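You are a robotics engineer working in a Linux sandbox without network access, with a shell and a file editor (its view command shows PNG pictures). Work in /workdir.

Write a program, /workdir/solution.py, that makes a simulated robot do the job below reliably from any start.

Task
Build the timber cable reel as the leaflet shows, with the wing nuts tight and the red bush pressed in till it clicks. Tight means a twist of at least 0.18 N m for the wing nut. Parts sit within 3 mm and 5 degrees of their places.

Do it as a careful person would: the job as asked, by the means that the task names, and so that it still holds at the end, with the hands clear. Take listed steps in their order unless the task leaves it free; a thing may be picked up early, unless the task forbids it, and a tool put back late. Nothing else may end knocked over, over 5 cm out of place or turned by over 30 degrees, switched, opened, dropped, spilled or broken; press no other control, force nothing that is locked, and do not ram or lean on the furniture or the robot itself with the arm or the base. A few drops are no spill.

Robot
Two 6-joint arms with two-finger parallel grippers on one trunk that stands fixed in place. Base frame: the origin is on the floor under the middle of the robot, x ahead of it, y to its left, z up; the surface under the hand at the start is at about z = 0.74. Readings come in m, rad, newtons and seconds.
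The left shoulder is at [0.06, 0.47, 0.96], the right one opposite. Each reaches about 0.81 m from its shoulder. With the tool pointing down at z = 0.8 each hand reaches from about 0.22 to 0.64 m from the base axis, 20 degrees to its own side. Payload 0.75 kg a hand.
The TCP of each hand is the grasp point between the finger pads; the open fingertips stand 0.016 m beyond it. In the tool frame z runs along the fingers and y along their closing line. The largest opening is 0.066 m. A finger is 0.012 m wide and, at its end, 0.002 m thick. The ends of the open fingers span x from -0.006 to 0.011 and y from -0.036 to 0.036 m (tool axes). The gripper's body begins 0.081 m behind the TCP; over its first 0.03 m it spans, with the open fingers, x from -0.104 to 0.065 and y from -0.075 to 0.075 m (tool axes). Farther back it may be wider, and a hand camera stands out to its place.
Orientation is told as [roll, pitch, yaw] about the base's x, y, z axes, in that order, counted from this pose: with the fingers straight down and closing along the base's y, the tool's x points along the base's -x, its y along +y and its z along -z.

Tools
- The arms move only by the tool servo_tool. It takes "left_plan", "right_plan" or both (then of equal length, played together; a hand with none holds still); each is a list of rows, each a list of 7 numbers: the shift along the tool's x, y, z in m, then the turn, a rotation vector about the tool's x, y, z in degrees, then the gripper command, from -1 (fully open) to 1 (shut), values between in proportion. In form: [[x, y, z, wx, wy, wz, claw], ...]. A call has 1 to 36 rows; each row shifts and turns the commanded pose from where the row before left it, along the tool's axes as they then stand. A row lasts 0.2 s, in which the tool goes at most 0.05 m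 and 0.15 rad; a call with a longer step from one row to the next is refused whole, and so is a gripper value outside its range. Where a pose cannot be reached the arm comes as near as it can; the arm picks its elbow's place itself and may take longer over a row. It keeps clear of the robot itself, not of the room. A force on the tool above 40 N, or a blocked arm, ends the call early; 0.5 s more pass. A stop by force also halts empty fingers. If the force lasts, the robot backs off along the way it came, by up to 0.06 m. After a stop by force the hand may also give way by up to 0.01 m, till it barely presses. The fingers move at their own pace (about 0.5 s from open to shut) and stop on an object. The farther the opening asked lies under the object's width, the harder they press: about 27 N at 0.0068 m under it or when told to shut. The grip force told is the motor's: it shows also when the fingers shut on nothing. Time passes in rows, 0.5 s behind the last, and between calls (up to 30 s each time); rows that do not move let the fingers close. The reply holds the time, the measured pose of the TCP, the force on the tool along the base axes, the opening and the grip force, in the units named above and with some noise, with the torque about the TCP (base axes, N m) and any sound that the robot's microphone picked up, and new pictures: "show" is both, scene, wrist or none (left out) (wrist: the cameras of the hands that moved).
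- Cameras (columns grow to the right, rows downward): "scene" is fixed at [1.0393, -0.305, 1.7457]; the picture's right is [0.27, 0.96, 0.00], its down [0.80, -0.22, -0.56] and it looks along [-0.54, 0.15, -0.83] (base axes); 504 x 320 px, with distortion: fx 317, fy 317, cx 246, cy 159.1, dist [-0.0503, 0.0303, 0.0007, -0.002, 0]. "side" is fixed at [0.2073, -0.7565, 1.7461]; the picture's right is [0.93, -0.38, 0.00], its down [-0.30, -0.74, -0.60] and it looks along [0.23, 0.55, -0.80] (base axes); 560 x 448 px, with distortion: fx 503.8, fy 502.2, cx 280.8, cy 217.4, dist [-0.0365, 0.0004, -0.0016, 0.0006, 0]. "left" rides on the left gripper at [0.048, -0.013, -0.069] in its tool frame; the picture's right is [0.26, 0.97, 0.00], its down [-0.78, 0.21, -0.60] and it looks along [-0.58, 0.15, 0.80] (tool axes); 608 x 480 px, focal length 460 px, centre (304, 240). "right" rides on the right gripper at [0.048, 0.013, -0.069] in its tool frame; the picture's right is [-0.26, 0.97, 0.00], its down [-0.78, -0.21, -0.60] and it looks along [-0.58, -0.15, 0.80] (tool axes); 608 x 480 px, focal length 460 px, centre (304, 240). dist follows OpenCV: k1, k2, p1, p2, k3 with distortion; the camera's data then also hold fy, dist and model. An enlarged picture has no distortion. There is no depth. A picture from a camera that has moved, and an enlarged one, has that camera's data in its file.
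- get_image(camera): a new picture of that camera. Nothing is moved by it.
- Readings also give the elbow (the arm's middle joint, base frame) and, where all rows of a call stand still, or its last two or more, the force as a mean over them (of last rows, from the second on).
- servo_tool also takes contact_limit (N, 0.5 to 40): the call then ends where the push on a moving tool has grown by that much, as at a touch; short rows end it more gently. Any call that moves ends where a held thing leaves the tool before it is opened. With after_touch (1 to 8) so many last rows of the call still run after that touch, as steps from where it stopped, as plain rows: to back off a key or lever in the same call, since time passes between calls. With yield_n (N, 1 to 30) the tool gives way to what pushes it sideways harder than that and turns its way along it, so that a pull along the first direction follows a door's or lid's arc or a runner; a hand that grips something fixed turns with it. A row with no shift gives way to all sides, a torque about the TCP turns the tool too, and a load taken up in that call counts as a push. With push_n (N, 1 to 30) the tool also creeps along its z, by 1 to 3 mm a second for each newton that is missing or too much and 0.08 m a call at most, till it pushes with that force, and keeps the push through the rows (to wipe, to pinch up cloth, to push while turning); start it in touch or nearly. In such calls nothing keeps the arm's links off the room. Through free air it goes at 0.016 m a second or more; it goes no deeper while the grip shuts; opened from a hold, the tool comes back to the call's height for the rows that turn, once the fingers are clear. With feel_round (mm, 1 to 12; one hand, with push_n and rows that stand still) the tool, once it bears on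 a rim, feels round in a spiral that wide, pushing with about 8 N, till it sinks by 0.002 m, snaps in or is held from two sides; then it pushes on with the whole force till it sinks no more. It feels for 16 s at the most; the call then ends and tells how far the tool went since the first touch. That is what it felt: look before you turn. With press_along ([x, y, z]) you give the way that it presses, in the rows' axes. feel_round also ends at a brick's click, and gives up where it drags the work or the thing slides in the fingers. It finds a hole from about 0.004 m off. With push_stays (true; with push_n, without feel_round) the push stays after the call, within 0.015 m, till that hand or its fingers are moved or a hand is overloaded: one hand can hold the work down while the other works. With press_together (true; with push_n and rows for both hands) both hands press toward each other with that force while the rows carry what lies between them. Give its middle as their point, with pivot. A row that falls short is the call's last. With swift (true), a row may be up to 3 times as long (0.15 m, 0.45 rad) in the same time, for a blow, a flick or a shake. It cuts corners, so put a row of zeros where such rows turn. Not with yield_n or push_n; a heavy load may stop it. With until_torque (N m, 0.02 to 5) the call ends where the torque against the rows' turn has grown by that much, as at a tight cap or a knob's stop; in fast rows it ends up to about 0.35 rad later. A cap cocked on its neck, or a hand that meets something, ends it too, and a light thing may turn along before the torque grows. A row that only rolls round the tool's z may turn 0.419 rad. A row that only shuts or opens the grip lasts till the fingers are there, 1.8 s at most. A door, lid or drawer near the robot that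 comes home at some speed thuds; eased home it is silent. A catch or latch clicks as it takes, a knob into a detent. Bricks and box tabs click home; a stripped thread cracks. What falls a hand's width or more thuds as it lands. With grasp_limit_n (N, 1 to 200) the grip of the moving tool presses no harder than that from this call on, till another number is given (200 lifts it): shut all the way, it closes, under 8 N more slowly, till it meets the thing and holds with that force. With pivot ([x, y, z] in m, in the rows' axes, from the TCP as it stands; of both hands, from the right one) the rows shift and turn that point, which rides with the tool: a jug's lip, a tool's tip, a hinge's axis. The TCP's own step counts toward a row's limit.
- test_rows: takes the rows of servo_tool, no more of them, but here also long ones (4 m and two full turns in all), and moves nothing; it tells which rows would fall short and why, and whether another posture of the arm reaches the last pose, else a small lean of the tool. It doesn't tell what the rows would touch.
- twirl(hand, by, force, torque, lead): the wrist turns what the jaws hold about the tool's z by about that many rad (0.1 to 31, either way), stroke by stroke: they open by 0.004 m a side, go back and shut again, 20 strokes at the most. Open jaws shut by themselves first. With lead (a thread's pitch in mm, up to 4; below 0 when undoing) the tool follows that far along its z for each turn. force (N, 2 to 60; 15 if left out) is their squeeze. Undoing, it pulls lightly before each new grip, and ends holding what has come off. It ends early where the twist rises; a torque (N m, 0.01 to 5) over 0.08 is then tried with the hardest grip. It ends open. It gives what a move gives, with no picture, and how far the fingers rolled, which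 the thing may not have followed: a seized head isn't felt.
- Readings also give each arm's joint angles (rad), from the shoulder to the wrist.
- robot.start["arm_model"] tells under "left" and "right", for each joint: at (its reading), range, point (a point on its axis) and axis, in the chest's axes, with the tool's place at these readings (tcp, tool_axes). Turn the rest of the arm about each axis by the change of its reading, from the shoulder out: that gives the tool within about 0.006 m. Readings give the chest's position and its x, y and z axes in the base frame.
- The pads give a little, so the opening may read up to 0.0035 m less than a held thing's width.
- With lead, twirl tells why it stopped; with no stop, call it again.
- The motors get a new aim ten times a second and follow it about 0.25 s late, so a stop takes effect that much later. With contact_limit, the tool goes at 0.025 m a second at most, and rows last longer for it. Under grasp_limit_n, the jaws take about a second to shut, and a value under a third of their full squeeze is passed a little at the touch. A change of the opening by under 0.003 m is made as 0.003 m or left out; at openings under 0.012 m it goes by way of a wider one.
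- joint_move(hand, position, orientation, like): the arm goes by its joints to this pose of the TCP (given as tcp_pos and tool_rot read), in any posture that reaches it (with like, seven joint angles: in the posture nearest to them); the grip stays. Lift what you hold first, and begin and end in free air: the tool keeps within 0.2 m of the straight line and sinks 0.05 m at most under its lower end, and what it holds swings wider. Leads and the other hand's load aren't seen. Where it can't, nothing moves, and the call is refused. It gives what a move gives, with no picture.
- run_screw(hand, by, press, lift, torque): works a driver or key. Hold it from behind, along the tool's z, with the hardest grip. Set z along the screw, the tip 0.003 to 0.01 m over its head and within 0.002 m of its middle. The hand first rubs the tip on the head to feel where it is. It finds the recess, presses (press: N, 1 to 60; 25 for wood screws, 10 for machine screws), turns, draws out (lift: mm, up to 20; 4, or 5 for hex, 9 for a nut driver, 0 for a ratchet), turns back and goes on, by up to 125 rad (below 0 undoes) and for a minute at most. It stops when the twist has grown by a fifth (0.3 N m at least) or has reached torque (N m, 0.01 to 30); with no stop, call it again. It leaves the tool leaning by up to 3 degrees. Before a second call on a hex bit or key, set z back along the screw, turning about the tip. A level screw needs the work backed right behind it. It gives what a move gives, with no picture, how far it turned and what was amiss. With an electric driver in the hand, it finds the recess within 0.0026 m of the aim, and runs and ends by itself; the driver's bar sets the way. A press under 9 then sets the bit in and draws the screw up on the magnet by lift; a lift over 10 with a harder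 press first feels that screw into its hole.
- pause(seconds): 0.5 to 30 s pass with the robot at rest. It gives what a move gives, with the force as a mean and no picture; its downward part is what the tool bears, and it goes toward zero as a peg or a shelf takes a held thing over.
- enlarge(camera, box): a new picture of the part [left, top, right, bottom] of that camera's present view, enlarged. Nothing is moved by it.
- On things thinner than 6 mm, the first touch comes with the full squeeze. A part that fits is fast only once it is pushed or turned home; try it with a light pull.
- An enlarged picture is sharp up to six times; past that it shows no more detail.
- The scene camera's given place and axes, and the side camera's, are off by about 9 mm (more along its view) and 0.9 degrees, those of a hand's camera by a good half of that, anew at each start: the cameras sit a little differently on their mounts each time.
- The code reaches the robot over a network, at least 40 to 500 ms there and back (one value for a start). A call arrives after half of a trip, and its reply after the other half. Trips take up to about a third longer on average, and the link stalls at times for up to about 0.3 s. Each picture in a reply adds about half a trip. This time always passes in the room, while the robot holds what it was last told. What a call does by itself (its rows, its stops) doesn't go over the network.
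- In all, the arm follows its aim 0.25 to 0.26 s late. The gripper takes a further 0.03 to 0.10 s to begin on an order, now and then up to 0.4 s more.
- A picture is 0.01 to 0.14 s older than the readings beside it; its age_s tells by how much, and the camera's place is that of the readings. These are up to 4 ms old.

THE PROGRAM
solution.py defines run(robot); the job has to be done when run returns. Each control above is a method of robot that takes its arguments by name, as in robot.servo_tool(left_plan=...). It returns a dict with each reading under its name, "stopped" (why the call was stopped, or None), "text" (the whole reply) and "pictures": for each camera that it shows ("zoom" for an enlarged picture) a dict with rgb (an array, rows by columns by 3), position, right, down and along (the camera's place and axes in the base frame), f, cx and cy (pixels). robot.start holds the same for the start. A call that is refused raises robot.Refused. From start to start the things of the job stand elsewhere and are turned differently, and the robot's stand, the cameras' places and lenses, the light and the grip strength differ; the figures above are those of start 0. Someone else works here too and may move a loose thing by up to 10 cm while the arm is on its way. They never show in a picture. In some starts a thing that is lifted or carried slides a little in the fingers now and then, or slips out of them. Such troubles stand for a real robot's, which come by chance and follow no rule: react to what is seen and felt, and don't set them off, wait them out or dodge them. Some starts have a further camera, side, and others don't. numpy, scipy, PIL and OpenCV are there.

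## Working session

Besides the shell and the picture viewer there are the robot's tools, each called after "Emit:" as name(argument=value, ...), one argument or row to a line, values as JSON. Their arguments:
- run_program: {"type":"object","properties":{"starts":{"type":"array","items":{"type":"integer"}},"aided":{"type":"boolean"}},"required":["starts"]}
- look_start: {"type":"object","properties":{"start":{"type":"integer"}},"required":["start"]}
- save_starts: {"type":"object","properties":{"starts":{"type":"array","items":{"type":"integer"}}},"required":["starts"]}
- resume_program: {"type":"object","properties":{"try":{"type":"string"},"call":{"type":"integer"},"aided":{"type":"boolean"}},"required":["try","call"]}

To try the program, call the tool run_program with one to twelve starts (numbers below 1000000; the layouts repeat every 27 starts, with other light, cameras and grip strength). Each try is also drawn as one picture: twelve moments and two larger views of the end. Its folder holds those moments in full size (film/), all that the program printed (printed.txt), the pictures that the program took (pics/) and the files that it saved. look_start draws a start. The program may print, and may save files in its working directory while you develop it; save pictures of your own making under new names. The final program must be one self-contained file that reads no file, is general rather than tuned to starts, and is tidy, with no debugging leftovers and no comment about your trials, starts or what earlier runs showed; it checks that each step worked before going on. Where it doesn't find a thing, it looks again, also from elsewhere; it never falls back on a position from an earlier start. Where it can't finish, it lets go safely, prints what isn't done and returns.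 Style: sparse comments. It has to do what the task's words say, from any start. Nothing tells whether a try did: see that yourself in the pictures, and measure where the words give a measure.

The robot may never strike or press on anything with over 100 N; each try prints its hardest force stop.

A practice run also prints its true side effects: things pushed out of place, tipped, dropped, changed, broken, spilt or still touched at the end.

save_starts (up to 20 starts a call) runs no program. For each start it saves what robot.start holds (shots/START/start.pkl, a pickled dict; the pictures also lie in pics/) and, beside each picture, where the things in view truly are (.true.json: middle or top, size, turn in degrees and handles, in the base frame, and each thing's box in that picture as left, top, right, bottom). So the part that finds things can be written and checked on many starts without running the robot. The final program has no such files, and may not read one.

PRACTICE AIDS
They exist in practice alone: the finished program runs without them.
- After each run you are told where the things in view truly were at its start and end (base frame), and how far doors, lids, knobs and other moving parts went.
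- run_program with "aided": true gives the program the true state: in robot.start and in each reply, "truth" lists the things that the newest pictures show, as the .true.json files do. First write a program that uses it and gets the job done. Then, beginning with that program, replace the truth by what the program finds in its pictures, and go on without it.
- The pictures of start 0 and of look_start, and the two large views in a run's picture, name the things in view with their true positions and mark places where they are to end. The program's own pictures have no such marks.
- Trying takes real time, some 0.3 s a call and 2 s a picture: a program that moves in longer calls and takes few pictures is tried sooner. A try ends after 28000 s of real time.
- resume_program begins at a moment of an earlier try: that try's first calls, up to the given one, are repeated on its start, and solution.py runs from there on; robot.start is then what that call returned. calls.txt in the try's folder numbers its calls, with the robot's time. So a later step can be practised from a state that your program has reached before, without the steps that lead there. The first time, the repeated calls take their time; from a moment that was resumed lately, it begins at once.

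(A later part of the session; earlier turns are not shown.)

```bash
cd /workdir; cat src/i_job.py
```

```text
# ---------------------------------------------------------------- building

SEATS = {TUBE: [flat(0, 0, FLOOR)],
         STAVE: [flat(0, 0, FLOOR, a) @ pose(X * 72.5 * MM) for a in np.arange(22.5, 360, 45) * DEG],
         UPPER: [UPPER_SEAT],
         WASHER: [pose(rod + Z * DECK) for rod in RODS],
         NUT: [pose(rod + Z * (DECK + 4 * MM)) for rod in RODS],
         BUSH: [flat(0, 0, DECK + 8.5 * MM)]}

PATIENCE, SEARCHES = 24, 4
# How far off the aim, in mm, a part is tried after each miss.
ASIDE = np.array([(0, 0), (0, 0), (2, 0), (-1.5, 0), (0, 1), (-2.5, 0), (1.5, 0), (0, -1), (0, 0)]) * MM
FIRST_TURN, WRIST_END, LEAD = 5.0, 2.7, PITCH / (2 * np.pi)


class Job(Site):
    def empty_seats(self, kind):
        return [seat for seat in SEATS[kind]
                if not any(other is kind and norm(at(taken) - at(seat)) < 0.01 for other, taken in self.built)]

    def next_seat(self, kind):
        """The far seats first, so that the last and tightest one is nearest to the arm."""
        def way_round(seat):
            return (bearing(at(self.reel @ seat) - at(self.reel)) - bearing(self.right.base - at(self.reel)) - 0.4) % (2 * np.pi)
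        return min(self.empty_seats(kind), key=way_round)

    def fetch(self, kind, seat, turns, leaning, opening=None, grasps=None):
        """Takes such a part in the right hand, for the seat under one of those turns; None if it is only brought nearer."""
        parts = sorted(self.placed(kind), key=lambda part: norm(part.middle - self.right.base) + 0.1 * len(part.failed))
        if not parts:
            return self.search(kind)
        goals = [(0, self.reel @ seat @ flat(0, 0, 0, turn)) for turn in turns]
        grasps = [grasp for grasp in grasps or kind.grasps if grasp.tilt < leaning]
        use = functools.partial(self.best_move, self.right, grasps=grasps, goals=goals, leaning=leaning, opening=opening)
        for part in parts:
            cost, grasp, goal = use(Room(self.heights(part)), part)
            log('fetch', kind.name, round(cost, 2))
            if cost > 3 + 1.5 * part.hops and self.shift(part, use):
                return None
            if cost < np.inf:
                seat = inv(self.reel) @ goal
                self.pick(self.right, part, grasp)
                return seat
        self.doubt(parts[0], 'no hand can move the %s' % kind.name)

    def aim(self, seat):
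        """The tool's pose that seats the held part, by a look at both the part and the reel."""
        arm = self.right
        view = arm.look()
        held = self.see_held(arm, view)
        return self.sight_reel(view, [held]) @ seat @ inv(arm.held)

    def insert(self, goal, depth, beyond=5 * MM, least=None):
        """Lines the part up over an opening that deep and lowers it in. True if it went home."""
        arm, foot = self.right, at(self.right.held)
        entry = moved(goal, Z * (depth - 1 * MM))
        arm.line_up(entry, foot)
        level = put(entry, foot)[2]
        entered = arm.dip(foot, level - 5 * MM, 8 * MM) < level - 2.5 * MM
        left = arm.press(goal, beyond, 0.005) if entered else depth
        log('  insert', entered, gap(arm.tool @ arm.held, goal @ arm.held) * 1e3)
        self.check_hold(arm)
        if left > (least or 3.5 * MM):
            arm.glide(moved(arm.tool, Z * (depth + 6 * MM - arm.tool[2, 3] + goal[2, 3])), 0.01)
        return left <= (least or 3.5 * MM)

    def approach(self, seat, offset, aim=None):
        """Takes the held part near its seat and aims from there."""
        arm = self.right
        for last in (False, True):
            self.go(arm, moved(self.reel @ seat @ inv(arm.held), offset), rest=1, show='wrist')
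            try:
                return (aim or self.aim)(seat)
            except Moved:
                if last:
                    raise
                self.find_reel()

    def lower_in(self, seat, offset, depth, aim=None, **options):
        arm = self.right
        goal = self.approach(seat, offset, aim)
        for attempt in range(3):
            if attempt:
                arm.glide(moved(goal, offset), 0.015, rest=1, show='wrist')
                goal = (aim or self.aim)(seat)
            aside = goal[:3, :2] @ ASIDE[self.misses % len(ASIDE)] * (1, 1, 0)
            self.misses += 1
            if self.insert(moved(goal, aside), depth, **options):
                self.misses = 0
                return
        raise Trouble('the %s does not go in' % arm.part.kind.name)

    def leave(self, seat, room=6 * MM):
        arm, part = self.right, self.right.part
        self.check_hold(arm)
        self.let_go(arm, room)
        self.record(part, seat)

    def record(self, part, seat):
        """Counts the part as built, and checks that it sits in its seat."""
        arm = self.right
        self.loose.remove(part)
        self.built.append((part.kind, seat))
        arm.opening = OPENING
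        arm.follow([arm.q], rest=2, show='wrist')
        self.confirm(self.built[-1], arm.look())

    def sits(self, view, entry):
        """Whether this picture shows the built part in its seat."""
        kind, seat = entry
        try:
            reel = self.sight_reel(view)
        except Moved:
            return False
        if kind is UPPER:
            return lean_of(reel) < 0.03 and abs(reel[2, 3] - BENCH) < 3.5 * MM
        built, self.built = self.built, [other for other in self.built if other is not entry]
        seen = self.see(view, Part(kind, reel @ seat, kind.rests[0]), 2 * MM)
        self.built = built
        if seen is None:
            return False
        miss = gap(seen @ pose(kind.middle), reel @ seat @ pose(kind.middle))
        log('  sits', kind.name, miss * 1e3)
        return norm(miss[:2]) < 3 * MM and abs(miss[2]) < 3.5 * MM

    def confirm(self, entry, view):
        """Checks a built part in that picture, and if need be from other sides."""
        kind, seat = entry
        if self.sits(view, entry):
            return
        self.find_reel()
        for turn in (0, 1.2, -1.2):
            view = self.view_of(self.right, put(self.reel @ seat, kind.middle), 0.22, turn)
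            if view and self.sits(view, entry):
                return
        self.built = [other for other in self.built if other is not entry]
        raise Lost(Part(kind, self.reel @ seat, kind.rests[0]), at(self.reel @ seat))

    def inspect(self, kinds):
        """Checks that the built parts of those kinds are all still in their seats."""
        self.find_reel()
        view = self.view_of(self.right, at(self.reel) + Z * DECK, 0.26) or self.right.look()
        for entry in list(self.built):
            if entry[0] in kinds:
                self.confirm(entry, view)

    def fit_tube(self, seat):
        seat = self.fetch(TUBE, seat, TURNS, 0.6)
        if seat is not None:
            self.lower_in(seat, Z * 0.03, PLY - FLOOR)
            self.leave(seat)

    def fit_stave(self, seat):
        seat = self.fetch(STAVE, seat, [0], 0.55, 0.025)
        if seat is not None:
            self.lower_in(seat, Z * 0.022 + (self.reel @ seat)[:3, 0] * 0.014, PLY - FLOOR)
            self.leave(seat, 4 * MM)

    def aim_from_aside(self, seat):
        """Like aim, but the flange hides the reel from its own hand's camera, so the left one looks."""
        arm = self.right
        self.see_held(arm, arm.look())
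        view = self.view_of(self.left, at(self.reel) + Z * 0.07, 0.36, lean=0.6, beside=True)
        if view is None:
            return self.reel @ seat @ inv(arm.held)
        held = arm.tool @ arm.held
        fit = Fit([view], UPPER.shape, held, [4 * MM, 4 * MM, 3 * MM, 0.02, 0.02, 0.02], (10, 6, 3, 2))
        reel = self.see_reel(view, [(UPPER.shape, fit.T)])
        log('  aside', round(fit.share, 2), fit.seen, gap(fit.T, held) * 1e3)
        snap('aside', view, [(UPPER.shape, fit.T)])
        if reel is None:
            raise Moved()
        if fit.share > 0.6:
            self.reel = moved(self.reel, (at(reel @ seat) - at(fit.T) - at(self.reel) + at(held)) * (1, 1, 0))
        return self.reel @ seat @ inv(arm.held)

    def fit_upper(self, seat):
        if all(part.support < BENCH + 0.05 for part in self.placed(UPPER)):
            self.inspect([TUBE, STAVE])
        seat = self.fetch(UPPER, seat, np.arange(4) * np.pi / 2, 0.6)
        if seat is not None:
            depth = ROD_TOP - seat[2, 3]
            self.lower_in(seat, Z * (depth + 0.014), depth, self.aim_from_aside, beyond=10 * MM)
            self.leave(seat)

    def fit_washer(self, seat):
        seat = self.fetch(WASHER, seat, TURNS, 0.2)
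        if seat is not None:
            self.lower_in(seat, Z * 0.04, ROD_TOP - DECK, beyond=3 * MM)
            self.leave(seat)

    def start_nut(self, seat):
        """Sets the held nut on its rod and turns it till a light pull no longer lifts it."""
        arm = self.right
        seats = [moved(seat, Z * THREAD) @ flat(0, 0, 0, turn) for turn in TURNS]
        seat = min(seats, key=lambda seat: abs(arm.unchain(self.reel @ seat @ inv(arm.held))[5] + FIRST_TURN / 2))
        for _ in range(4):
            goal, foot = self.approach(seat, Z * 0.025), at(arm.held)
            arm.line_up(goal, foot)
            height = arm.dip(foot, put(goal, foot)[2] - 2.5 * MM, 0)
            log('  on rod', (height - put(goal, foot)[2]) * 1e3, foot * 1e3)
            arm.roll(FIRST_TURN, 0.3, until_torque=0.2)
            rep('started', arm)
            self.check_hold(arm)
            start, height = arm.q, put(arm.tool, foot)[2]
            arm.follow([arm.dipped(foot, height + 8 * MM)], bearing_on=True)
            rep('pulled', arm)
            if put(arm.tool, foot)[2] < height + 3 * MM:
                arm.follow([start], lead=0)
                return flat(*at(seat)[:2], seat[2, 3] - FIRST_TURN * LEAD, yaw_of(inv(self.reel) @ arm.tool @ arm.held))
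            arm.glide(moved(arm.tool, Z * 0.015), 0.01)
        raise Trouble('the wing nut does not take the thread')

    def fit_nut(self, seat):
        if self.fetch(NUT, seat, TURNS, 0.1, grasps=BY_BARREL) is not None:
            nut = self.right.part
            nut.begun, nut.failed = self.start_nut(seat), []
            nut.T = self.let_go(self.right)

    def by_wings(self, nut):
        """The tool's pose on the nut's wing tips that leaves the wrist the longest stroke."""
        poses = [nut.T @ flat(0, 0, 0, turn) @ BY_WINGS.T for turn in (0, np.pi)]
        return min(poses, key=lambda T: (self.right.unchain(T)[5] + WRIST_END) % (2 * np.pi))

    def wind(self, nut):
        """Runs a started nut down by its wing tips, stroke by stroke, till it is tight."""
        arm, drags = self.right, [0.06]
        seat = min(SEATS[NUT], key=lambda seat: norm(at(seat) - at(nut.begun)))
        nut.T, arm.opening = self.reel @ nut.begun, BY_WINGS.opening
        self.go(arm, self.by_wings(nut) @ BACK, rest=1, show='wrist')
        view = arm.look()
        nut.T = self.sight_reel(view) @ nut.begun
        for stroke in range(24):
            seen = self.see(view, nut, 4 * MM)
            if seen is None:
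                self.doubt(nut, 'the wing nut is not seen on its rod')
            nut.T = nut.seated(seen, BENCH + max(nut.begun[2, 3], seat[2, 3]))
            goal = min((nut.T @ flat(0, 0, 0, turn) @ BY_WINGS.T for turn in (0, np.pi)), key=lambda T: norm(gap(T, arm.tool)))
            if not stroke:
                arm.glide(goal, 0.015)
            arm.settle(goal, within=1.3 * MM, upright=1.8 * MM, tries=4)
            arm.grip(0)
            rep('shut', arm)
            start, tight = arm.q[5], False
            if abs(arm.width - BY_WINGS.width + 1.5 * MM) < 2 * MM:
                if arm.roll(WRIST_END - start, 0.2, until_torque=0.15):
                    drags.append(arm.twist)
                else:
                    tight = self.tighten(np.median(drags)) > 0.21
                rep('turned %.1f' % ((nut.begun[2, 3] - seat[2, 3]) * 1e3), arm)
            nut.T = nut.T @ flat(0, 0, (start - arm.q[5]) * LEAD, start - arm.q[5])
            nut.begun = flat(*at(seat)[:2], nut.T[2, 3] - BENCH, yaw_of(inv(self.reel) @ nut.T))
            arm.grip(BY_WINGS.opening)
            if tight:
                arm.glide(arm.raised(arm.tool @ BACK, 0), 0.015)
                return self.record(nut, flat(*at(seat), yaw_of(nut.begun)))
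            arm.roll(arm.unchain(self.by_wings(nut))[5] - arm.bend(arm.q)[5] - arm.q[5], show='wrist')
            view = arm.look()
        raise Trouble('the wing nut does not come tight')

    def tighten(self, drag):
        """Turns on in small steps, till finger-tight or the fingers slip; gives the twist reached beyond the drag."""
        arm, twists = self.right, [0.0] * 3
        width, best = arm.width, 0.0
        while len(twists) < 15 and arm.q[5] < WRIST_END + 0.1 and arm.width > width - 0.5 * MM and best < 0.275:
            arm.roll(0.04)
            twists.append(arm.twist - drag)
            best = max(best, np.mean(twists[-3:]))
        log('  tighten', drag, np.array(twists[3:]) * 100, best)
        return best

    def fit_bush(self, seat):
        seat = self.fetch(BUSH, seat, TURNS, 0.3)
        if seat is not None:
            bush, self.right.clicked = self.right.part, False
            self.lower_in(seat, Z * 0.035, SPIGOT, beyond=2 * MM, least=4.5 * MM)
            self.check_hold(self.right)
            bush.begun, bush.failed = seat, []
            bush.T = self.let_go(self.right)

    def press_home(self, bush):
        """Presses on the bush's collar with the fingertips, harder and harder till it clicks."""
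        arm, room = self.right, Room(self.heights(bush))
        if not arm.clicked:
            bush.T, arm.opening = self.reel @ bush.begun, ON_COLLAR[0].opening
            grasp = min(ON_COLLAR, key=lambda grasp: self.access(arm, room, bush.T @ grasp.T, grasp.opening))
            self.go(arm, bush.T @ grasp.T @ BACK, rest=1, show='wrist')
            view = arm.look()
            bush.T = self.sight_reel(view) @ bush.begun
            seen = self.see(view, bush, 4 * MM)
            if seen is None or norm((at(seen) - at(bush.T))[:2]) > 4 * MM:
                self.doubt(bush, 'the bush is not seen in the hub')
            goal = bush.T @ grasp.T
            arm.line_up(moved(goal, Z * 4 * MM), np.array([PAD, 0, TIP]))
            q = arm.solve(goal, -0.06)
            for beyond in np.arange(0, 39, 6) * MM:
                going = arm.follow([arm.borne_down(q, beyond)], rest=2, bearing_on=True)
                rep('press %d' % (beyond * 1e3), arm)
                if arm.clicked or not going or arm.tool[2, 3] < goal[2, 3] - 5 * MM:
                    break
            arm.follow([arm.q], lead=0)
            arm.glide(goal @ BACK, 0.015)
            if not arm.clicked:
                raise Trouble('the bush does not click')
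        self.record(bush, bush.begun)

    def doubt(self, part, why):
        """Takes the part for lost, so that it is looked for anew, once that has happened a few times."""
        part.failed.append(why)
        raise Lost(part, part.middle) if len(part.failed) > 2 else Trouble(why)

    def search(self, kind, place=None):
        """Looks for missing parts of that kind, lying in any way: first near that place, then all over."""
        tried = []
        if place is not None:
            arm = min(self.arms, key=lambda arm: norm(place - arm.base))
            target = np.r_[place[:2], BENCH + self.heights()[cell_of(place)] / 2]
            if any(self.look_for(kind, tried, arm, target, turn) for turn in (0, 0.9)):
                return
            for support in self.supports(kind, place, 0.04)[::-2]:
                self.enter(self.look_closer(kind, np.r_[place[:2], support], 0.05))
                if not self.missing(kind):
                    return
        looks = [(arm, target, turn) for turn in (0, 0.9, -0.9) for arm in self.arms for target in self.lookouts(arm)]
        for look in looks if place is None else sorted(looks, key=lambda look: norm(look[1] - place) + abs(look[2])):
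            if self.look_for(kind, tried, *look):
                return
        self.searches += 1
        if not self.placed(kind):
            raise Trouble('a %s cannot be found' % kind.name)

    def try_view(self, arm, target, distance, turn):
        with contextlib.suppress(Trouble):
            return self.view_of(arm, target, distance, turn)

    def look_for(self, kind, tried, arm, target, turn):
        """Follows up what a picture from afar hints at. True once no part of that kind is missing."""
        levels = BENCH + np.array([0, FLOOR, PLY] + [DECK] * self.decked + [SEATS[kind][0][2, 3]] * (kind is UPPER))
        view = self.try_view(arm, target, 0.38, turn)
        for part in find_parts([view], kind, kind.rests, levels, None, self.things()) if view else []:
            before, supports = sum(norm(part.middle - middle) < 0.02 for middle in tried), self.supports(kind, part.middle)
            if self.missing(kind) and self.is_new(part) and before < 2 and len(supports):
                tried.append(part.middle)
                place = np.r_[part.middle[:2], supports[np.abs(supports - part.support).argmin()]]
                self.enter(self.look_closer(kind, place, 0.025, 0.6 - 1.2 * before))
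        return not self.missing(kind)

    def supports(self, kind, place, reach=0.012):
        """The levels on which such a part may lie at that place."""
        discs = [(self.reel, DECK if self.decked else PLY)] + [(other.T, PLY) for other in self.placed(UPPER)]
        heights = np.maximum(self.ground, paint([(Shape(1).bulk(cylinder(RIM_RADIUS, 0, top)), T) for T, top in discs]))
        levels = set(np.round(heights[self.top & (distance_to(place) < reach)] / (2 * MM)) * 2)
        levels |= {RACK_FLOOR / MM} if RACK_TOP / MM in levels else set()
        levels |= {seat[2, 3] / MM for seat in self.seats_near(kind, place, 0.025)}
        return BENCH + np.array(sorted(levels)) * MM

    def seats_near(self, kind, place, reach):
        return [seat for seat in self.empty_seats(kind) if norm((at(self.reel @ seat) - place)[:2]) < reach]

    def look_closer(self, kind, place, reach, turn=0.6):
        """The part, if any, that pictures from close by show within reach of that place."""
        middle, distance = place + Z * kind.radius / 2, 0.14 + kind.radius + reach
        arms = sorted(self.arms, key=lambda arm: norm(place - arm.base))
        views = filter(None, (self.try_view(arm, middle, distance, way) for arm in arms for way in (turn, -turn)))
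        view, span = next(views, None), kind.radius + reach + 0.01
        if view is None:
            return []
        found = find_parts([view], kind, kind.rests, self.supports(kind, place), (place[:2] - span, place[:2] + span), self.things())
        log('  closer', kind.name, place * 1e3, self.supports(kind, place) * 1e3, [(round(p.score, 2), p.middle * 1e3) for p in found])
        found = [part for part in found if self.is_new(part) and norm((part.middle - place)[:2]) < reach
                 and (np.abs(self.supports(kind, part.middle) - part.support) < 3 * MM).any()]
        if not found or found[0].score < 0.55:
            both = [view] + list(itertools.islice(views, 1))
            found = [part for part in find_tumbled(both, kind, place, reach, self.things()) if self.is_new(part)] + found
            log('  tumbled', [(round(p.score, 2), p.middle * 1e3, round(lean_of(p.T) / DEG)) for p in found[:2]])
        snap('closer', view, [(kind.shape, p.T) for p in found[:1]])
        for part in found:
            # What stands on a rod or has clicked home is not to be pulled at.
            if part.rest is kind.rests[0] and (kind is NUT or kind is BUSH and self.right.clicked):
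                for seat in self.seats_near(kind, part.middle, 0.012):
                    part.begun = flat(*at(seat), yaw_of(inv(self.reel) @ part.T))
        return found[:1]

    def step(self):
        """Does the next piece of the job. False once nothing is left."""
        if self.top is None:
            self.survey()
            return True
        if not self.built and norm((at(self.reel) - self.right.base)[:2]) > WITHIN_REACH:
            self.bring_near()
            return True
        for part in self.loose:
            if part.begun is not None:
                (self.wind if part.kind is NUT else self.press_home)(part)
                return True
        steps = self.fit_tube, self.fit_stave, self.fit_upper, self.fit_washer, self.fit_nut, self.fit_bush
        for kind, fit in zip(KINDS, steps):
            if self.empty_seats(kind):
                if kind not in (TUBE, UPPER, NUT) or not self.free_hemmed_in():
                    fit(self.next_seat(kind))
                return True
        self.inspect([UPPER, NUT, BUSH])
        return False

    def put_away(self, arm):
        """Sets down what the hand holds, at a free place."""
        part, room = arm.part, Room(self.heights(arm.part))
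        spots = self.spots(part, {arm})
        goals = [(cost + (rest is not part.kind.rests[0]), goal, rest)
                 for rest in part.rests() for cost, goal in placings(spots, rest)]
        goals = [(cost + self.access(arm, room, self.resting(arm, room, goal), arm.grasp.opening), goal, rest)
                 for cost, goal, rest in goals]
        cost, goal, rest = min(goals, key=first, default=[np.inf] * 3)
        if cost == np.inf:
            raise Trouble('there is no room to set the %s down' % part.kind.name)
        self.set_down(arm, goal, rest)

    def withdraw(self, arm):
        """Opens an empty hand and draws it back, if it is among things."""
        if arm.part is None and Room(self.heights()).over(np.vstack(hand_at(arm.tool, arm.width)), 10) < 0.02:
            arm.grip(min(max(arm.width + 0.012, arm.opening), OPENING))
            with contextlib.suppress(Trouble):
                arm.glide(arm.raised(arm.tool @ BACK, 0), 0.015)

    def recover(self, trouble):
        """Gets the hands clear and finds out how things stand."""
        for arm in self.arms:
            self.withdraw(arm)
        if isinstance(trouble, Lost) and trouble.part in self.loose:
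            self.loose.remove(trouble.part)
        if isinstance(trouble, Moved):
            self.find_reel()
        for arm in self.arms:
            if arm.part is not None:
                self.put_away(arm)
        if isinstance(trouble, Lost):
            self.search(trouble.part.kind, trouble.place)
        if self.misses and not self.decked:
            self.inspect([TUBE, STAVE])

    def work(self):
        """Goes on till the reel is built, or till many steps in a row have brought it no further."""
        trouble, most, idle = None, 0, 0
        while idle < PATIENCE and self.searches < SEARCHES:
            try:
                if trouble:
                    self.recover(trouble)
                    trouble = None
                if not self.step():
                    return None
            except (Trouble, self.robot.Refused) as error:
                log('TROUBLE', repr(error))
                trouble = error
            most, idle = max(most, len(self.built)), (idle + 1) * (len(self.built) <= most)
        return trouble or Trouble('no step brings the job any further')

    def finish(self):
        """Lets go of anything held and takes the hands clear."""
        for action in (self.lay_down, self.withdraw, self.park):
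            for arm in self.arms:
                with contextlib.suppress(Trouble, self.robot.Refused):
                    action(arm)

    def lay_down(self, arm):
        if arm.part is not None:
            try:
                self.put_away(arm)
            finally:
                if arm.part is not None:
                    cargo = put(arm.tool @ arm.held, arm.part.kind.skin)
                    arm.touch_down(moved(arm.tool, -Z * Room(self.heights(arm.part)).over(cargo, 2)), 0.01)
                    self.let_go(arm)

    def undone(self):
        left = [(len(self.empty_seats(kind)), kind.name) for kind in KINDS]
        return ', '.join('%d x %s' % pair for pair in left if pair[0]) or 'the last check'
```

```bash
cd /workdir; cat src/c_vision.py; cat src/x_dev.py
```

```text
# ---------------------------------------------------------------- seeing

class Shape:
    """A part as edge samples, round sides and convex solids, in its own frame."""

    def __init__(self, step):
        self.step, self.points, self.along = step, np.zeros((0, 3)), np.zeros((0, 3))
        self.facing, self.rounds, self.solids, self.hulls = np.zeros((0, 3)), [], [], []

    def add(self, points, along, facing=None):
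        """With facing (outward, upward), the samples show only from that side."""
        self.points, self.along = np.vstack([self.points, points]), np.vstack([self.along, along])
        self.facing = np.vstack([self.facing, facing[0] * np.cross(along, Z) + facing[1] * Z if facing else 0 * along])
        return self

    def line(self, a, b, step=None, facing=None):
        a, b = np.array(a, float), np.array(b, float)
        n = int(norm(b - a) / (step or self.step)) + 1
        return self.add(a + (b - a) * ((np.arange(n) + 0.5) / n)[:, None], np.tile(unit(b - a), (n, 1)), facing)

    def loop(self, corners, step=None, facing=None):
        for a, b in zip(corners, np.roll(corners, -1, 0)):
            self.line(a, b, step, facing)
        return self

    def ring(self, r, z, centre=(0, 0, 0), step=None, facing=None):
        points = polygon(r, z, max(10, int(2 * np.pi * r / (step or self.step))))
        return self.add(points + centre, unit(np.cross(Z, points)), facing)

    def solid(self, corners):
        planes = np.unique(np.round(ConvexHull(corners).equations, 7), axis=0)
        middle = np.mean(corners, axis=0)
        self.solids.append((planes, middle, np.linalg.norm(corners - middle, axis=1).max()))
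        return self.bulk(corners)

    def bulk(self, corners):
        """A convex piece that is in the hand's way but hides no edges."""
        self.hulls.append(np.asarray(corners))
        return self

    def drum(self, r, low, high, centre=(0, 0, 0), sides=True):
        if sides:
            self.rounds.append((r, low, high, np.array(centre, float)))
        return self.solid(cylinder(r, low, high) + centre)

    def edges(self, eye):
        """The samples that the part itself does not hide from eye."""
        front = ((eye - self.points) * self.facing).sum(1) >= 0
        points, along = [self.points[front]], [self.along[front]]
        for r, low, high, centre in self.rounds:
            span = norm((eye - centre)[:2])
            if span > 1.2 * r:
                n = int((high - low) / self.step) + 2
                heights = np.outer(low + (high - low) * (np.arange(n) + 0.5) / n, Z)
                for side in (-1, 1):
                    points.append(centre + r * heading(bearing(eye - centre) + side * np.arccos(r / span)) + heights)
                    along.append(np.tile(Z, (n, 1)))
        points, along = np.vstack(points), np.vstack(along)
        seen = ~self.hides(eye, points, -0.15 * MM)
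        return points[seen], along[seen]

    def hides(self, eye, points, margin):
        hidden, rays = np.zeros(len(points), bool), points - eye
        directions = unit(rays)
        for planes, middle, radius in self.solids:
            near = np.flatnonzero((directions @ (middle - eye)) ** 2 > norm(middle - eye) ** 2 - (radius + 0.003) ** 2)
            if len(near):
                slope = rays[near] @ planes[:, :3].T + 1e-12
                t = (margin - planes[:, 3] - planes[:, :3] @ eye) / slope
                enter, leave = np.where(slope < 0, t, 0).max(1), np.where(slope > 0, t, 1).min(1)
                hidden[near] |= enter < np.minimum(leave, 1)
        return hidden


def polygon(r, z, n, phase=0.0):
    a = phase + np.arange(n) * 2 * np.pi / n
    return np.stack([r * np.cos(a), r * np.sin(a), np.full(n, z)], 1)


def cylinder(r, low, high):
    return np.vstack([polygon(r, z, 24 if r < 0.05 else 48) for z in (low, high)])


def box(xs, ys, zs):
    return np.array([(x, y, z) for x in xs for y in ys for z in zs]) * MM


def sample(image, uv):
    flat_uv = np.asarray(uv, np.float32).reshape(-1, 2)
    n = len(flat_uv)
    grid = np.vstack([flat_uv, np.zeros((1024 - n % 1024, 2), np.float32)]).reshape(-1, 1024, 2)
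    values = cv2.remap(image, grid, None, cv2.INTER_LINEAR, borderMode=cv2.BORDER_REPLICATE)
    return values.reshape((-1,) + image.shape[2:])[:n].reshape(np.shape(uv)[:-1] + image.shape[2:])


def blur(image, sigma):
    return cv2.GaussianBlur(image.astype(np.float32), (0, 0), sigma)


class View:
    """A picture with the pose of its camera."""

    def __init__(self, picture, arm=None):
        self.rgb, self.f, self.arm, self.wide = picture['rgb'], picture['f'], arm, False
        self.centre = np.array([picture['cx'], picture['cy']]) - 0.5
        self.size = np.array(self.rgb.shape[1::-1])
        self.open, self.grains, self.hues = self.inside(), {}, {}
        if arm is None:
            self.camera = camera_pose(picture)
            K = np.array([[self.f, 0, self.centre[0]], [0, self.f, self.centre[1]], [0, 0, 1]])
            lens = K.copy()
            lens[1, 1] = picture.get('fy', self.f)
            self.rgb = cv2.undistort(self.rgb, lens, np.array(picture.get('dist', np.zeros(5))), None, K)
        else:
            self.q, self.load, self.width = arm.q, arm.load, arm.width
            self.refresh()

    def inside(self):
        return np.pad(np.ones(self.size[::-1] - 6, np.float32), 3)

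    def soft(self):
        return blur(np.sqrt(self.rgb.astype(np.float32)), 0.7)

    def shed(self):
        """Frees the memory of what can be worked out again."""
        vars(self).pop('soft', None)
        self.grains, self.hues = {}, {}

    def refresh(self):
        """Places the camera by the arm's newest calibration, and masks the fingers."""
        self.tool = self.arm.true(self.q, self.load)
        self.camera = self.tool @ self.arm.mount()
        mask = np.zeros(self.rgb.shape[:2], np.uint8)
        for corners in fingers(FINGER_SHADE, self.width):
            cv2.fillConvexPoly(mask, cv2.convexHull(self.project(put(self.tool, corners)).astype(np.int32)), 1)
        self.open = self.inside() * (1 - cv2.dilate(mask, np.ones((self.arm.doubt,) * 2, np.uint8)))

    @property
    def eye(self):
        return at(self.camera)

    def project(self, points):
        p = (points - self.eye) @ self.camera[:3, :3]
        return p[..., :2] / np.maximum(p[..., 2:], 0.004) * self.f + self.centre

    def ray(self, uv):
        d = (np.asarray(uv, float) - self.centre) / self.f
        return np.concatenate([d, np.ones(d.shape[:-1] + (1,))], -1) @ self.camera[:3, :3].T

    def on_level(self, uv, z):
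        d = self.ray(uv)
        return self.eye + d * ((z - self.eye[2]) / np.minimum(d[..., 2:], -1e-3))

    def shows(self, points, others=()):
        points = np.asarray(points, float)
        seen = sample(self.open, np.clip(self.project(points), -5, 2000)) > 0.5
        for shape, T in others:
            seen &= ~shape.hides(put(inv(T), self.eye), put(inv(T), points.reshape(-1, 3)), 0.7 * MM).reshape(seen.shape)
        return seen

    def edges(self, shape, T, others=()):
        """The part's edge samples that this picture should show."""
        points, along = shape.edges(put(inv(T), self.eye))
        seen = self.shows(put(T, points), others)
        return points[seen], along[seen]

    def across(self, points, along):
        uv = self.project(points)
        t = unit(self.project(points + along * 1e-4) - uv)
        return uv, np.stack([t[..., 1], -t[..., 0]], -1)

    def search(self, uv, normals, reach):
        """Offset and strength of the best edge along each normal."""
        step = 0.5 if reach < 8 else 1.0
        offsets = np.arange(-reach - 2 * step, reach + 2.01 * step, step)
        spots = uv[:, None] + offsets[:, None] * normals[:, None]
        side = 1.2 * np.stack([-normals[:, 1], normals[:, 0]], 1)[:, None]
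        profile = sample(self.soft, np.stack([spots - side, spots, spots + side])).mean(0)
        g = np.linalg.norm(profile[:, 2:] - profile[:, :-2], axis=2) / (2 * step)
        offsets = offsets[2:-2]
        peaks = (g[:, 1:-1] >= g[:, 2:]) & (g[:, 1:-1] > g[:, :-2])
        score = peaks * np.minimum(g[:, 1:-1], 1.2) * np.exp(-0.5 * (offsets / (0.8 * reach)) ** 2)
        best, rows = score.argmax(1), np.arange(len(uv))
        a, b, c = g[rows, best], g[rows, best + 1], g[rows, best + 2]
        fine = np.clip(0.5 * (a - c) / np.minimum(a - 2 * b + c, -1e-6), -1, 1)
        return offsets[best] + fine * step, b * (score.max(1) > 0)

    def grain(self, sigma):
        """Edge directions with their angle doubled, strong and faint edges weighing nearly alike."""
        if sigma not in self.grains:
            soft = blur(self.soft, 0.7)
            gx, gy = (cv2.Sobel(soft, cv2.CV_32F, *d, scale=0.125) for d in ((1, 0), (0, 1)))
            field = np.stack([(gx * gx - gy * gy).sum(2), 2 * (gx * gy).sum(2)], -1)
            field *= (self.open / (np.linalg.norm(field, axis=2) + 0.025))[..., None]
            self.grains[sigma] = blur(field, sigma) * max(1.0, sigma / 1.5) ** 0.5
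        return self.grains[sigma]

    def scan(self, shape, T, shifts, sigma, others, most):
        """Summed agreement of the part's edges with the picture at each shift, and their number."""
        points, along = shape.edges(put(inv(T), self.eye))
        points, along = put(T, points), along @ T[:3, :3].T
        keep = np.ones(len(points), bool)
        for other, U in others:
            keep &= ~other.hides(put(inv(U), self.eye), put(inv(U), points), 0.0)
        stride = keep.sum() // most + 1
        points, along = points[keep][::stride], along[keep][::stride]
        if not len(points):
            return np.zeros(len(shifts)), np.zeros(len(shifts))
        n = self.across(points, along)[1]
        wanted = np.stack([n[:, 0] ** 2 - n[:, 1] ** 2, 2 * n[:, 0] * n[:, 1]], 1)
        uv = np.clip(self.project(points + shifts[:, None]), -5, 2000)
        seen = sample(self.open, uv)
        return ((sample(self.grain(sigma), uv) * wanted).sum(2) * seen).sum(1), seen.sum(1) + 0.15 * len(points)

    def hue(self, name):
        """Where the picture has the colour of wood or of brightly lit wood, or is red or blue."""
        if not self.hues:
            r, g, b = np.moveaxis(blur(self.rgb, 1.0), 2, 0)
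            total = r + g + b + 30
            self.hues = {'wood': ((r - b) / total > np.where(r > 215, 0.085, 0.12)) & (g > 0.56 * r) & (g > 1.15 * b),
                         'pale': (r > 160) & (r > 1.15 * b) & (g > 1.14 * b),
                         'red': ((r - g) / total > 0.24) & (g - b < 0.25 * (r - g)),
                         'blue': ((b - r) / total > 0.17) & ((b - g) / total > 0.11)}
        return self.hues[name] * self.open


class Fit:
    """A part's pose found from its edges: T, how many samples were in view and the share that agree."""

    def __init__(self, views, shape, T, spread, reaches=(6, 3, 2), others=(), axes=None, prior=None, pivot=(0, 0, 0),
                 blunt=1):
        prior = T if prior is None else prior
        about = np.block([[np.eye(3), -skew(prior[:3, :3] @ pivot)], [np.zeros((3, 3)), np.eye(3)]])
        weigh = np.diag(1 / np.array(spread)) @ np.kron(np.eye(2), np.eye(3) if axes is None else axes.T)
        middle, weighed = pose(pivot), weigh @ about
        self.seen, self.share = 0, 0.0
        for reach in reaches:
            pairs = []
            for view in views:
                points, along = view.edges(shape, T, others)
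                if len(points):
                    uv, normals = view.across(put(T, points), along @ T[:3, :3].T)
                    offset, strength = view.search(uv, normals, reach)
                    trust = strength ** 4 / (strength ** 4 + 0.2 ** 4)
                    pairs.append((view, points, uv + offset[:, None] * normals, normals, trust))
            if not pairs:
                break
            trust = np.concatenate([pair[4] for pair in pairs])
            for scale in (reach / 2, reach / 4, max(reach / 6, 0.45)):
                J, miss = (np.concatenate(part) for part in zip(*[self.linearise(T, *pair[:4]) for pair in pairs]))
                weights = trust / (1 + (miss / scale) ** 2) ** 2 / max(scale, 0.7 * blunt) ** 2
                pull = J.T @ (weights * miss) + weighed.T @ weigh @ gap(prior @ middle, T @ middle)
                T = nudge(T, np.linalg.solve(J.T @ (J * weights[:, None]) + weighed.T @ weighed, pull))
            self.seen = len(miss)
            self.share = float(np.mean(trust * (np.abs(miss) < 1.0)))
        self.T = T

    @staticmethod
    def linearise(T, view, points, found, normals):
        points = put(T, points)
        p = (points - view.eye) @ view.camera[:3, :3]
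        xy = p[:, :2] / p[:, 2:]
        g = np.c_[normals, -(normals * xy).sum(1)] * (view.f / p[:, 2:]) @ view.camera[:3, :3].T
        return np.c_[g, np.cross(points - at(T), g)], ((found - xy * view.f - view.centre) * normals).sum(1)


def ranged(T, prior, point, eye, spread, axes=np.eye(3)):
    """T slid along the line of sight toward the prior, since size tells the range only roughly."""
    sight, off = unit(put(T, point) - eye), put(T, point) - put(prior, point)
    a, b = sight @ axes / spread, off @ axes / spread
    return moved(T, sight * np.clip(-(a @ b) / (a @ a + (2.2 * MM) ** -2), -4 * MM, 4 * MM))


def square(reach, step):
    side = np.arange(-round(reach / step), round(reach / step) + 1) * step
    return np.stack(np.broadcast_arrays(side[:, None], side, 0.0), -1).reshape(-1, 3)


def best_pose(views, shape, poses, shifts, sigma, others=(), most=150):
    """The score and pose, of all poses under all shifts, whose edges agree best with the pictures."""
    best = -1.0, poses[0]
    for T in poses:
        total, count = np.sum([view.scan(shape, T, shifts, sigma, others, most) for view in views], axis=0)
        score = total / np.maximum(count, 1)
        if score.max() > best[0]:
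            best = float(score.max()), moved(T, shifts[score.argmax()])
    return best

import sys, os, pickle, gzip, time, traceback
sys.path.insert(0, '/workdir/dev')
from hook import Logged
DEV = {}
def log(*a):
    r = DEV['robot']
    print('%d %.0f' % (r.n, r.clock), *a, file=DEV['f'], flush=True)
def snap(tag, view, items, others=(), arm=None):
    if arm is not None:
        pickle.dump(dict(n=DEV['robot'].n, jpg=cv2.imencode('.jpg', view.rgb, [1, 97])[1], f=view.f, side=arm.side, q=view.q, error=arm.error, load=view.load, width=view.width, lens=arm.lens,
            kind=KINDS.index(arm.part.kind), grasp=arm.part.kind.grasps.index(arm.grasp), held=arm.held, truth=arm.reply.get('truth')), DEV['hf']); DEV['hf'].flush()
    img = np.ascontiguousarray(view.rgb[..., ::-1]).copy()
    img = cv2.resize(img, None, fx=1.5, fy=1.5, interpolation=cv2.INTER_CUBIC)
    for k, (s, T) in enumerate(items):
        for u in view.project(put(T, view.edges(s, T, others if k == 0 else ())[0])):
            cv2.circle(img, tuple(int(x) for x in np.round(((u + .5) * 1.5 - .5) * 16)), 16, [(0, 0, 255), (0, 255, 0)][k % 2], -1, cv2.LINE_AA, 4)
    cv2.putText(img, '%d %s' % (DEV['robot'].n, tag), (5, 22), 0, .8, (0, 255, 255), 2)
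    os.makedirs('snaps', exist_ok=True)
    cv2.imwrite('snaps/%04d_%s.jpg' % (DEV['robot'].n, tag), img, [1, 85])
    DEV.setdefault('views', {})[DEV['robot'].n] = 1
    pickle.dump((DEV['robot'].n, tag, view.arm and (view.arm.side, view.arm.error, view.load), [T for _, T in items]), DEV['sf']); DEV['sf'].flush()
def rep(tag, arm):
    if tag in ('shut',): return
    r = arm.reply
    log('   ', tag, 'p', at(arm.tool) * 1e3, 'q6 %.3f' % r['right_joint angles'][6], 'w %.1f' % (r['right_width'] * 1e3), 'F', r['right_contact_force'], 'Tz', r['right_wrist_torque'][2], r['stopped'], r.get('sound', ''), 'sl', arm.slack * 1e3,
          [(t['centre'], t['tilt'], t['yaw']) for t in r.get('truth', []) if ('nut' in t['name'] or 'bush' in t['name']) and t['centre'][2] > .85] if r['pictures'] else '')
def _ids():
    d = {}
    for i, k in enumerate(KINDS):
        d['k%d' % i] = k; d['s%d' % i] = k.shape
        for j, r in enumerate(k.rests): d['r%d_%d' % (i, j)] = r
        for j, g in enumerate(k.grasps): d['g%d_%d' % (i, j)] = g
    for c in (Job, Arm, Part, Bench, View, Rest, Shape): d['c' + c.__name__] = c
    return d
def save(job, name):
    ids = {id(v): k for k, v in _ids().items()}; ids[id(job.robot)] = 'robot'
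    class P(pickle.Pickler):
        def persistent_id(s, o): return ids.get(id(o))
    keep = [(a, a.reply, a.looked) for a in job.arms]
    for a in job.arms: a.reply = {k: ({} if k == 'pictures' else v) for k, v in a.reply.items()}; a.looked = None
    b = job.bench; job.bench = copy.copy(b)
    job.bench.plain = b.plain.astype(np.float16)
    os.makedirs('ck', exist_ok=True)
    with gzip.open(name, 'wb', 1) as f: P(f, 2).dump(job)
    job.bench = b
    for a, r, l in keep: a.reply, a.looked = r, l
def restore(name, robot):
    ids = _ids(); ids['robot'] = robot
    class U(pickle.Unpickler):
        def persistent_load(s, k): return ids[k]
    job = U(gzip.open(name)).load()
    b = job.bench; b.plain = b.plain.astype(float)
    return job
class Fake:
    def __init__(s, robot):
        s.start = pickle.load(open('/workdir/shots/0/start.pkl', 'rb'))
def run(robot):
    np.set_printoptions(precision=1, suppress=True, linewidth=190)
    resumed = robot.start['clock'] > 0
    n0 = 0
    if resumed:
        import glob
        key = np.array([robot.start['right_tcp_pos'][i] + robot.start['left_tcp_pos'][i] for i in (0, 1)])
        print('key', key * 1e3, robot.start['clock'])
        want = open('/workdir/dev/resume.txt').read().split()
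        name = glob.glob('/workdir/runs/%s/ck/%04d_*.pkl' % (want[0], int(want[1])))[0]
        print(name)
        n0 = int(os.path.basename(name).split('_')[0])
    robot = Logged(robot, n0)
    DEV.update(robot=robot, f=open('dbg.txt', 'w'), sf=open('snaps.pkl', 'wb'), hf=open('held.pkl', 'wb'))
    if resumed:
        job = restore(name, robot); log('resumed', name)
        for a in job.arms: a.read(robot.start)
        for p in job.loose:
            for k, v in Part(p.kind, p.T, p.rest).__dict__.items(): p.__dict__.setdefault(k, v)
        for k, v in Job(Fake(robot)).__dict__.items(): job.__dict__.setdefault(k, v)
    else:
        job = Job(robot)
    step = job.step
    def stepped():
        r = robot.last
        if job.top is not None and 'right_tcp_pos' in r and 'left_tcp_pos' in r:
            del job.step
            save(job, 'ck/%04d_%.4f_%.4f.pkl' % (robot.n, r['right_tcp_pos'][0] + r['left_tcp_pos'][0], r['right_tcp_pos'][1] + r['left_tcp_pos'][1]))
            job.step = stepped
        log('=== step', len(job.built), 'cpu', round(time.process_time()), 'pics', robot.npic)
        return step()
    job.step = stepped
    try:
        if 'experiment' in globals(): experiment(job)
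        else:
            trouble = job.work()
            job.finish()
            print('Not done: %s (%s).' % (job.undone(), trouble) if trouble else 'The reel is built.')
    except BaseException:
        log(traceback.format_exc()); print(traceback.format_exc()[-300:])
    print('built', len(job.built), 'calls', robot.n, 'pics', robot.npic, 'cpu', round(time.process_time()), 'clock', robot.clock)
```

```bash
cd /workdir/dev; for f in w106.py tf4.py tf2.py w17b.py off.py kn.py; do echo "--- $f"; cat $f; done
```

```text
--- w106.py
from why import *
job=ck('029_start106',844); p=job.placed(NUT)[0]; print(p.middle,p.T,p.hops,p.failed)
room=Room(job.heights(p))
print([(round(norm((p.middle-arm.base)[:2]),2),dict(collections.Counter(why(job,arm,room,p.T@g.T,g.opening) for g in p.kind.grasps))) for arm in job.arms])
print([(round(c,2),round(g.tilt/DEG),g.width) for c,g in job.takes(job.left,room,p,NUT.grasps)][:10])
sp=job.spots(p,set(job.arms)); print([(round(c,1),s.round(3).tolist()) for c,s in sp])
cv2.imwrite('/workdir/v/a.png',draw(job,[s for c,s in sp]))
--- tf4.py
from tl import *
run,calls,c=sys.argv[1],[int(x) for x in sys.argv[2].split(',')],int(sys.argv[3]); place=np.array([float(x) for x in sys.argv[4].split(',')])*MM; kind=NUT
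job,vs=views_of(run,calls,ck(run,c)); views=[v for _,v,_ in vs]
job.loose=[p for p in job.loose if p.kind is not NUT or norm(p.middle-place)>.03]
others=job.things(); reach=.05
starts = [pose(place - R @ kind.middle, R) for R in kind.attitudes()]
starts = [moved(T, Z * (place[2] - kind.lowest(T))) for T in starts]
spread, shifts = [0.01, 0.01, 0.01, 0.2, 0.2, 0.2], square(reach, 3 * MM)
ims=[]
for view in views:
    plain = unexplained(view, kind, others)
    trials = sorted((best_pose([plain], kind.shape, [T], shifts, 5, most=60) for T in starts), key=first)
    res=[]
    for s,T in trials[-25:]:
        f=Fit([view], kind.shape, T, spread, (14, 9, 5, 3), others, pivot=kind.middle)
        res.append((f.share,s,f))
    res.sort(key=first)
    for sh,s,f in res[-5:]: print(round(sh,2),round(s,2),f.seen,put(f.T,kind.middle)*1e3,round(lean_of(f.T)/DEG),round((kind.lowest(f.T)-BENCH)*1e3,1))
    print('joint',[round(Fit(views, kind.shape, f.T, spread, (12, 7, 4, 2), others, pivot=kind.middle).share,2) for _,_,f in res[-5:]])
    im=show([view],[(kind.shape,res[-1][2].T)],None); u=view.project(put(res[-1][2].T,kind.middle)).astype(int); u=np.clip(u,60,420)
    ims.append(np.vstack([im,cv2.resize(im[u[1]-60:u[1]+60,u[0]-76:u[0]+76],None,fx=4,fy=4,interpolation=cv2.INTER_CUBIC)]))
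cv2.imwrite('/workdir/v/a.png',np.hstack(ims))
--- tf2.py
from tl import *
import why, collections
CASES={'81':('028_start81',[451,452],TUBE,None,507),'82':('028_start82',[390,391],TUBE,None,445),'98':('028_start98',[352,353],STAVE,(593.4,73.8,746),425),
'93a':('028_start93',[565,747],STAVE,(415,100,746),774),'93b':('028_start93',[706,705],STAVE,(567,117,750),700),'90':('028_start90',[1062,1061],NUT,(359,-25,740),1088)}
for key in sys.argv[1:]:
    run,calls,kind,place,c=CASES[key]
    job,vs=views_of(run,calls,ck(run,c))
    views=[v for _,v,_ in vs][:2]
    place=np.array(place)*MM if place else at(job.reel)+Z*FLOOR
    if key=='93a': job.loose=[p for p in job.loose if p.kind is not STAVE]
    t=time.time(); parts=find_tumbled(views,kind,place,.04,job.things()); p=parts[0]
    print(key,'t %.0f'%(time.time()-t),round(p.score,2),p.middle*1e3,round(lean_of(p.T)/DEG),p.support)
    job.loose.append(p)
    for a in job.arms: a.part=None; a.reply=dict(a.reply,pictures={})
    save(job,'/tmp/tum_%s.pkl'%key)
    room=Room(job.heights(p))
    print([(round(norm((p.middle-arm.base)[:2]),2),dict(collections.Counter(why.why(job,arm,room,p.T@g.T,g.opening) for g in p.kind.grasps))) for arm in job.arms])
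--- w17b.py
from why import *
for run,call in (('029_start125',354),(R[17],9999)):
    try: job=ck(run,call)
    except Exception as e: print(run,e); continue
    p=min(job.placed(NUT),key=lambda p:norm(p.middle[:2]-(.632,-.032)))
    job.loose=[q for q in job.loose if q.kind is NUT]
    room=Room(job.heights(p)); a=job.right
    print(run,p.middle*1e3,'axis',np.degrees(bearing(p.T[:3,2])),'radial',np.degrees(bearing(p.middle-a.base)),norm((p.middle-a.base)[:2]),a.base,a.links,a.limits.T, 'x',p.T[:3,0],p.T[:3,1])
    out=np.array([(7.9,0),(14,7),(17,14),(16,20),(12.4,21)]); out=np.vstack([out,out*(-1,1)])
    for th in range(-50,51,8):
        n2=np.array([np.cos(th*DEG),np.sin(th*DEG)]); A=out[(out@n2).argmax()]; B=out[(out@n2).argmin()]; c=(A+B)/2; w=(A-B)@n2
        row=[]
        for depth in (4,2,1.5):
          for tilt in (43,45,47,49):
            res=[]
            for side in(-1,1):
              for s in(-1,1):
                g=low_grasp(np.array([c[0],0,c[1]])*MM,side*np.array([n2[0],0,n2[1]]),Y,s*tilt*DEG,w*MM,depth*MM,room=5*MM)
                res.append(why(job,a,room,p.T@g.T,g.opening))
            res=sorted([r for r in res if r!='solve'],key=lambda r:r!='ok'); row.append(res[0][:4] if res else '.')
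        print(th,round(w,1),' '.join('%4s'%r for r in row))
--- off.py
from lib import *
import gzip,os,time
_x=open('/workdir/src/x_dev.py').read()
exec(_x[_x.index('def _ids'):_x.index('class Fake')])
class Rob:
    class Refused(Exception): pass
    def __init__(s): s.start=pickle.load(open('/workdir/shots/0/start.pkl','rb'))
def ck(run,call):
    fs=sorted(glob.glob('/workdir/runs/%s/ck/*.pkl'%run))
    f=[f for f in fs if int(os.path.basename(f)[:4])<=call][-1]
    r=Rob(); job=restore(f,r)
    for k,v in Job(r).__dict__.items(): job.__dict__.setdefault(k,v)
    for p in job.loose:
        for k,v in Part(p.kind,p.T,p.rest).__dict__.items(): p.__dict__.setdefault(k,v)
    return job
def draw(job,marks=(),scale=1.4):
    h=job.heights()
    im=np.zeros(tuple(GRID)+(3,),np.uint8); im[job.top]=(70,110,70)
    im[h>0]=cv2.applyColorMap(np.clip(np.sqrt(h/0.34)*255,0,255).astype(np.uint8),cv2.COLORMAP_JET)[h>0]
    def px(p): c=cell_of(p); return int(c[1]),int(c[0])
    for a in job.arms:
        for r in (.4,.5,.58): cv2.circle(im,(int((a.base[1]-WORK_LOW[1])/CELL),int((a.base[0]-WORK_LOW[0])/CELL)),int(r/CELL),(200,200,200),1)
    for m in marks: cv2.circle(im,px(m),3,(255,0,255),-1)
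    for p in job.loose:
        if p.kind is NUT: cv2.line(im,px(p.middle),px(p.middle+p.T[:3,2]*.03),(255,255,255),1)
    return cv2.resize(im[::-1,::-1],None,fx=scale,fy=scale,interpolation=cv2.INTER_NEAREST)
--- kn.py
import sys,glob
from hook import load
for d in sorted(glob.glob('/workdir/keep/0%s_start*'%sys.argv[1])):
    try: L=load(d)
    except Exception as e: print(d,'-'); continue
    last=None
    for n,name,k,r in L:
        if r.get('truth') and r['pictures']:
            t=[t for t in r['truth'] if 'tube' in t['name']]; f=[t for t in r['truth'] if 'lower' in t['name']]
            if t and f:
                t,f=t[0],f[0]; seated=abs(t['centre'][2]-.804)<.002 and t['tilt']<4
                if last and last[1] and not seated: print(d[-12:],last[0],n,t['centre'],t['tilt'],'flange',last[2],f['centre'],f['yaw'])
                last=(n,seated,(f['centre'],f['yaw']))
```

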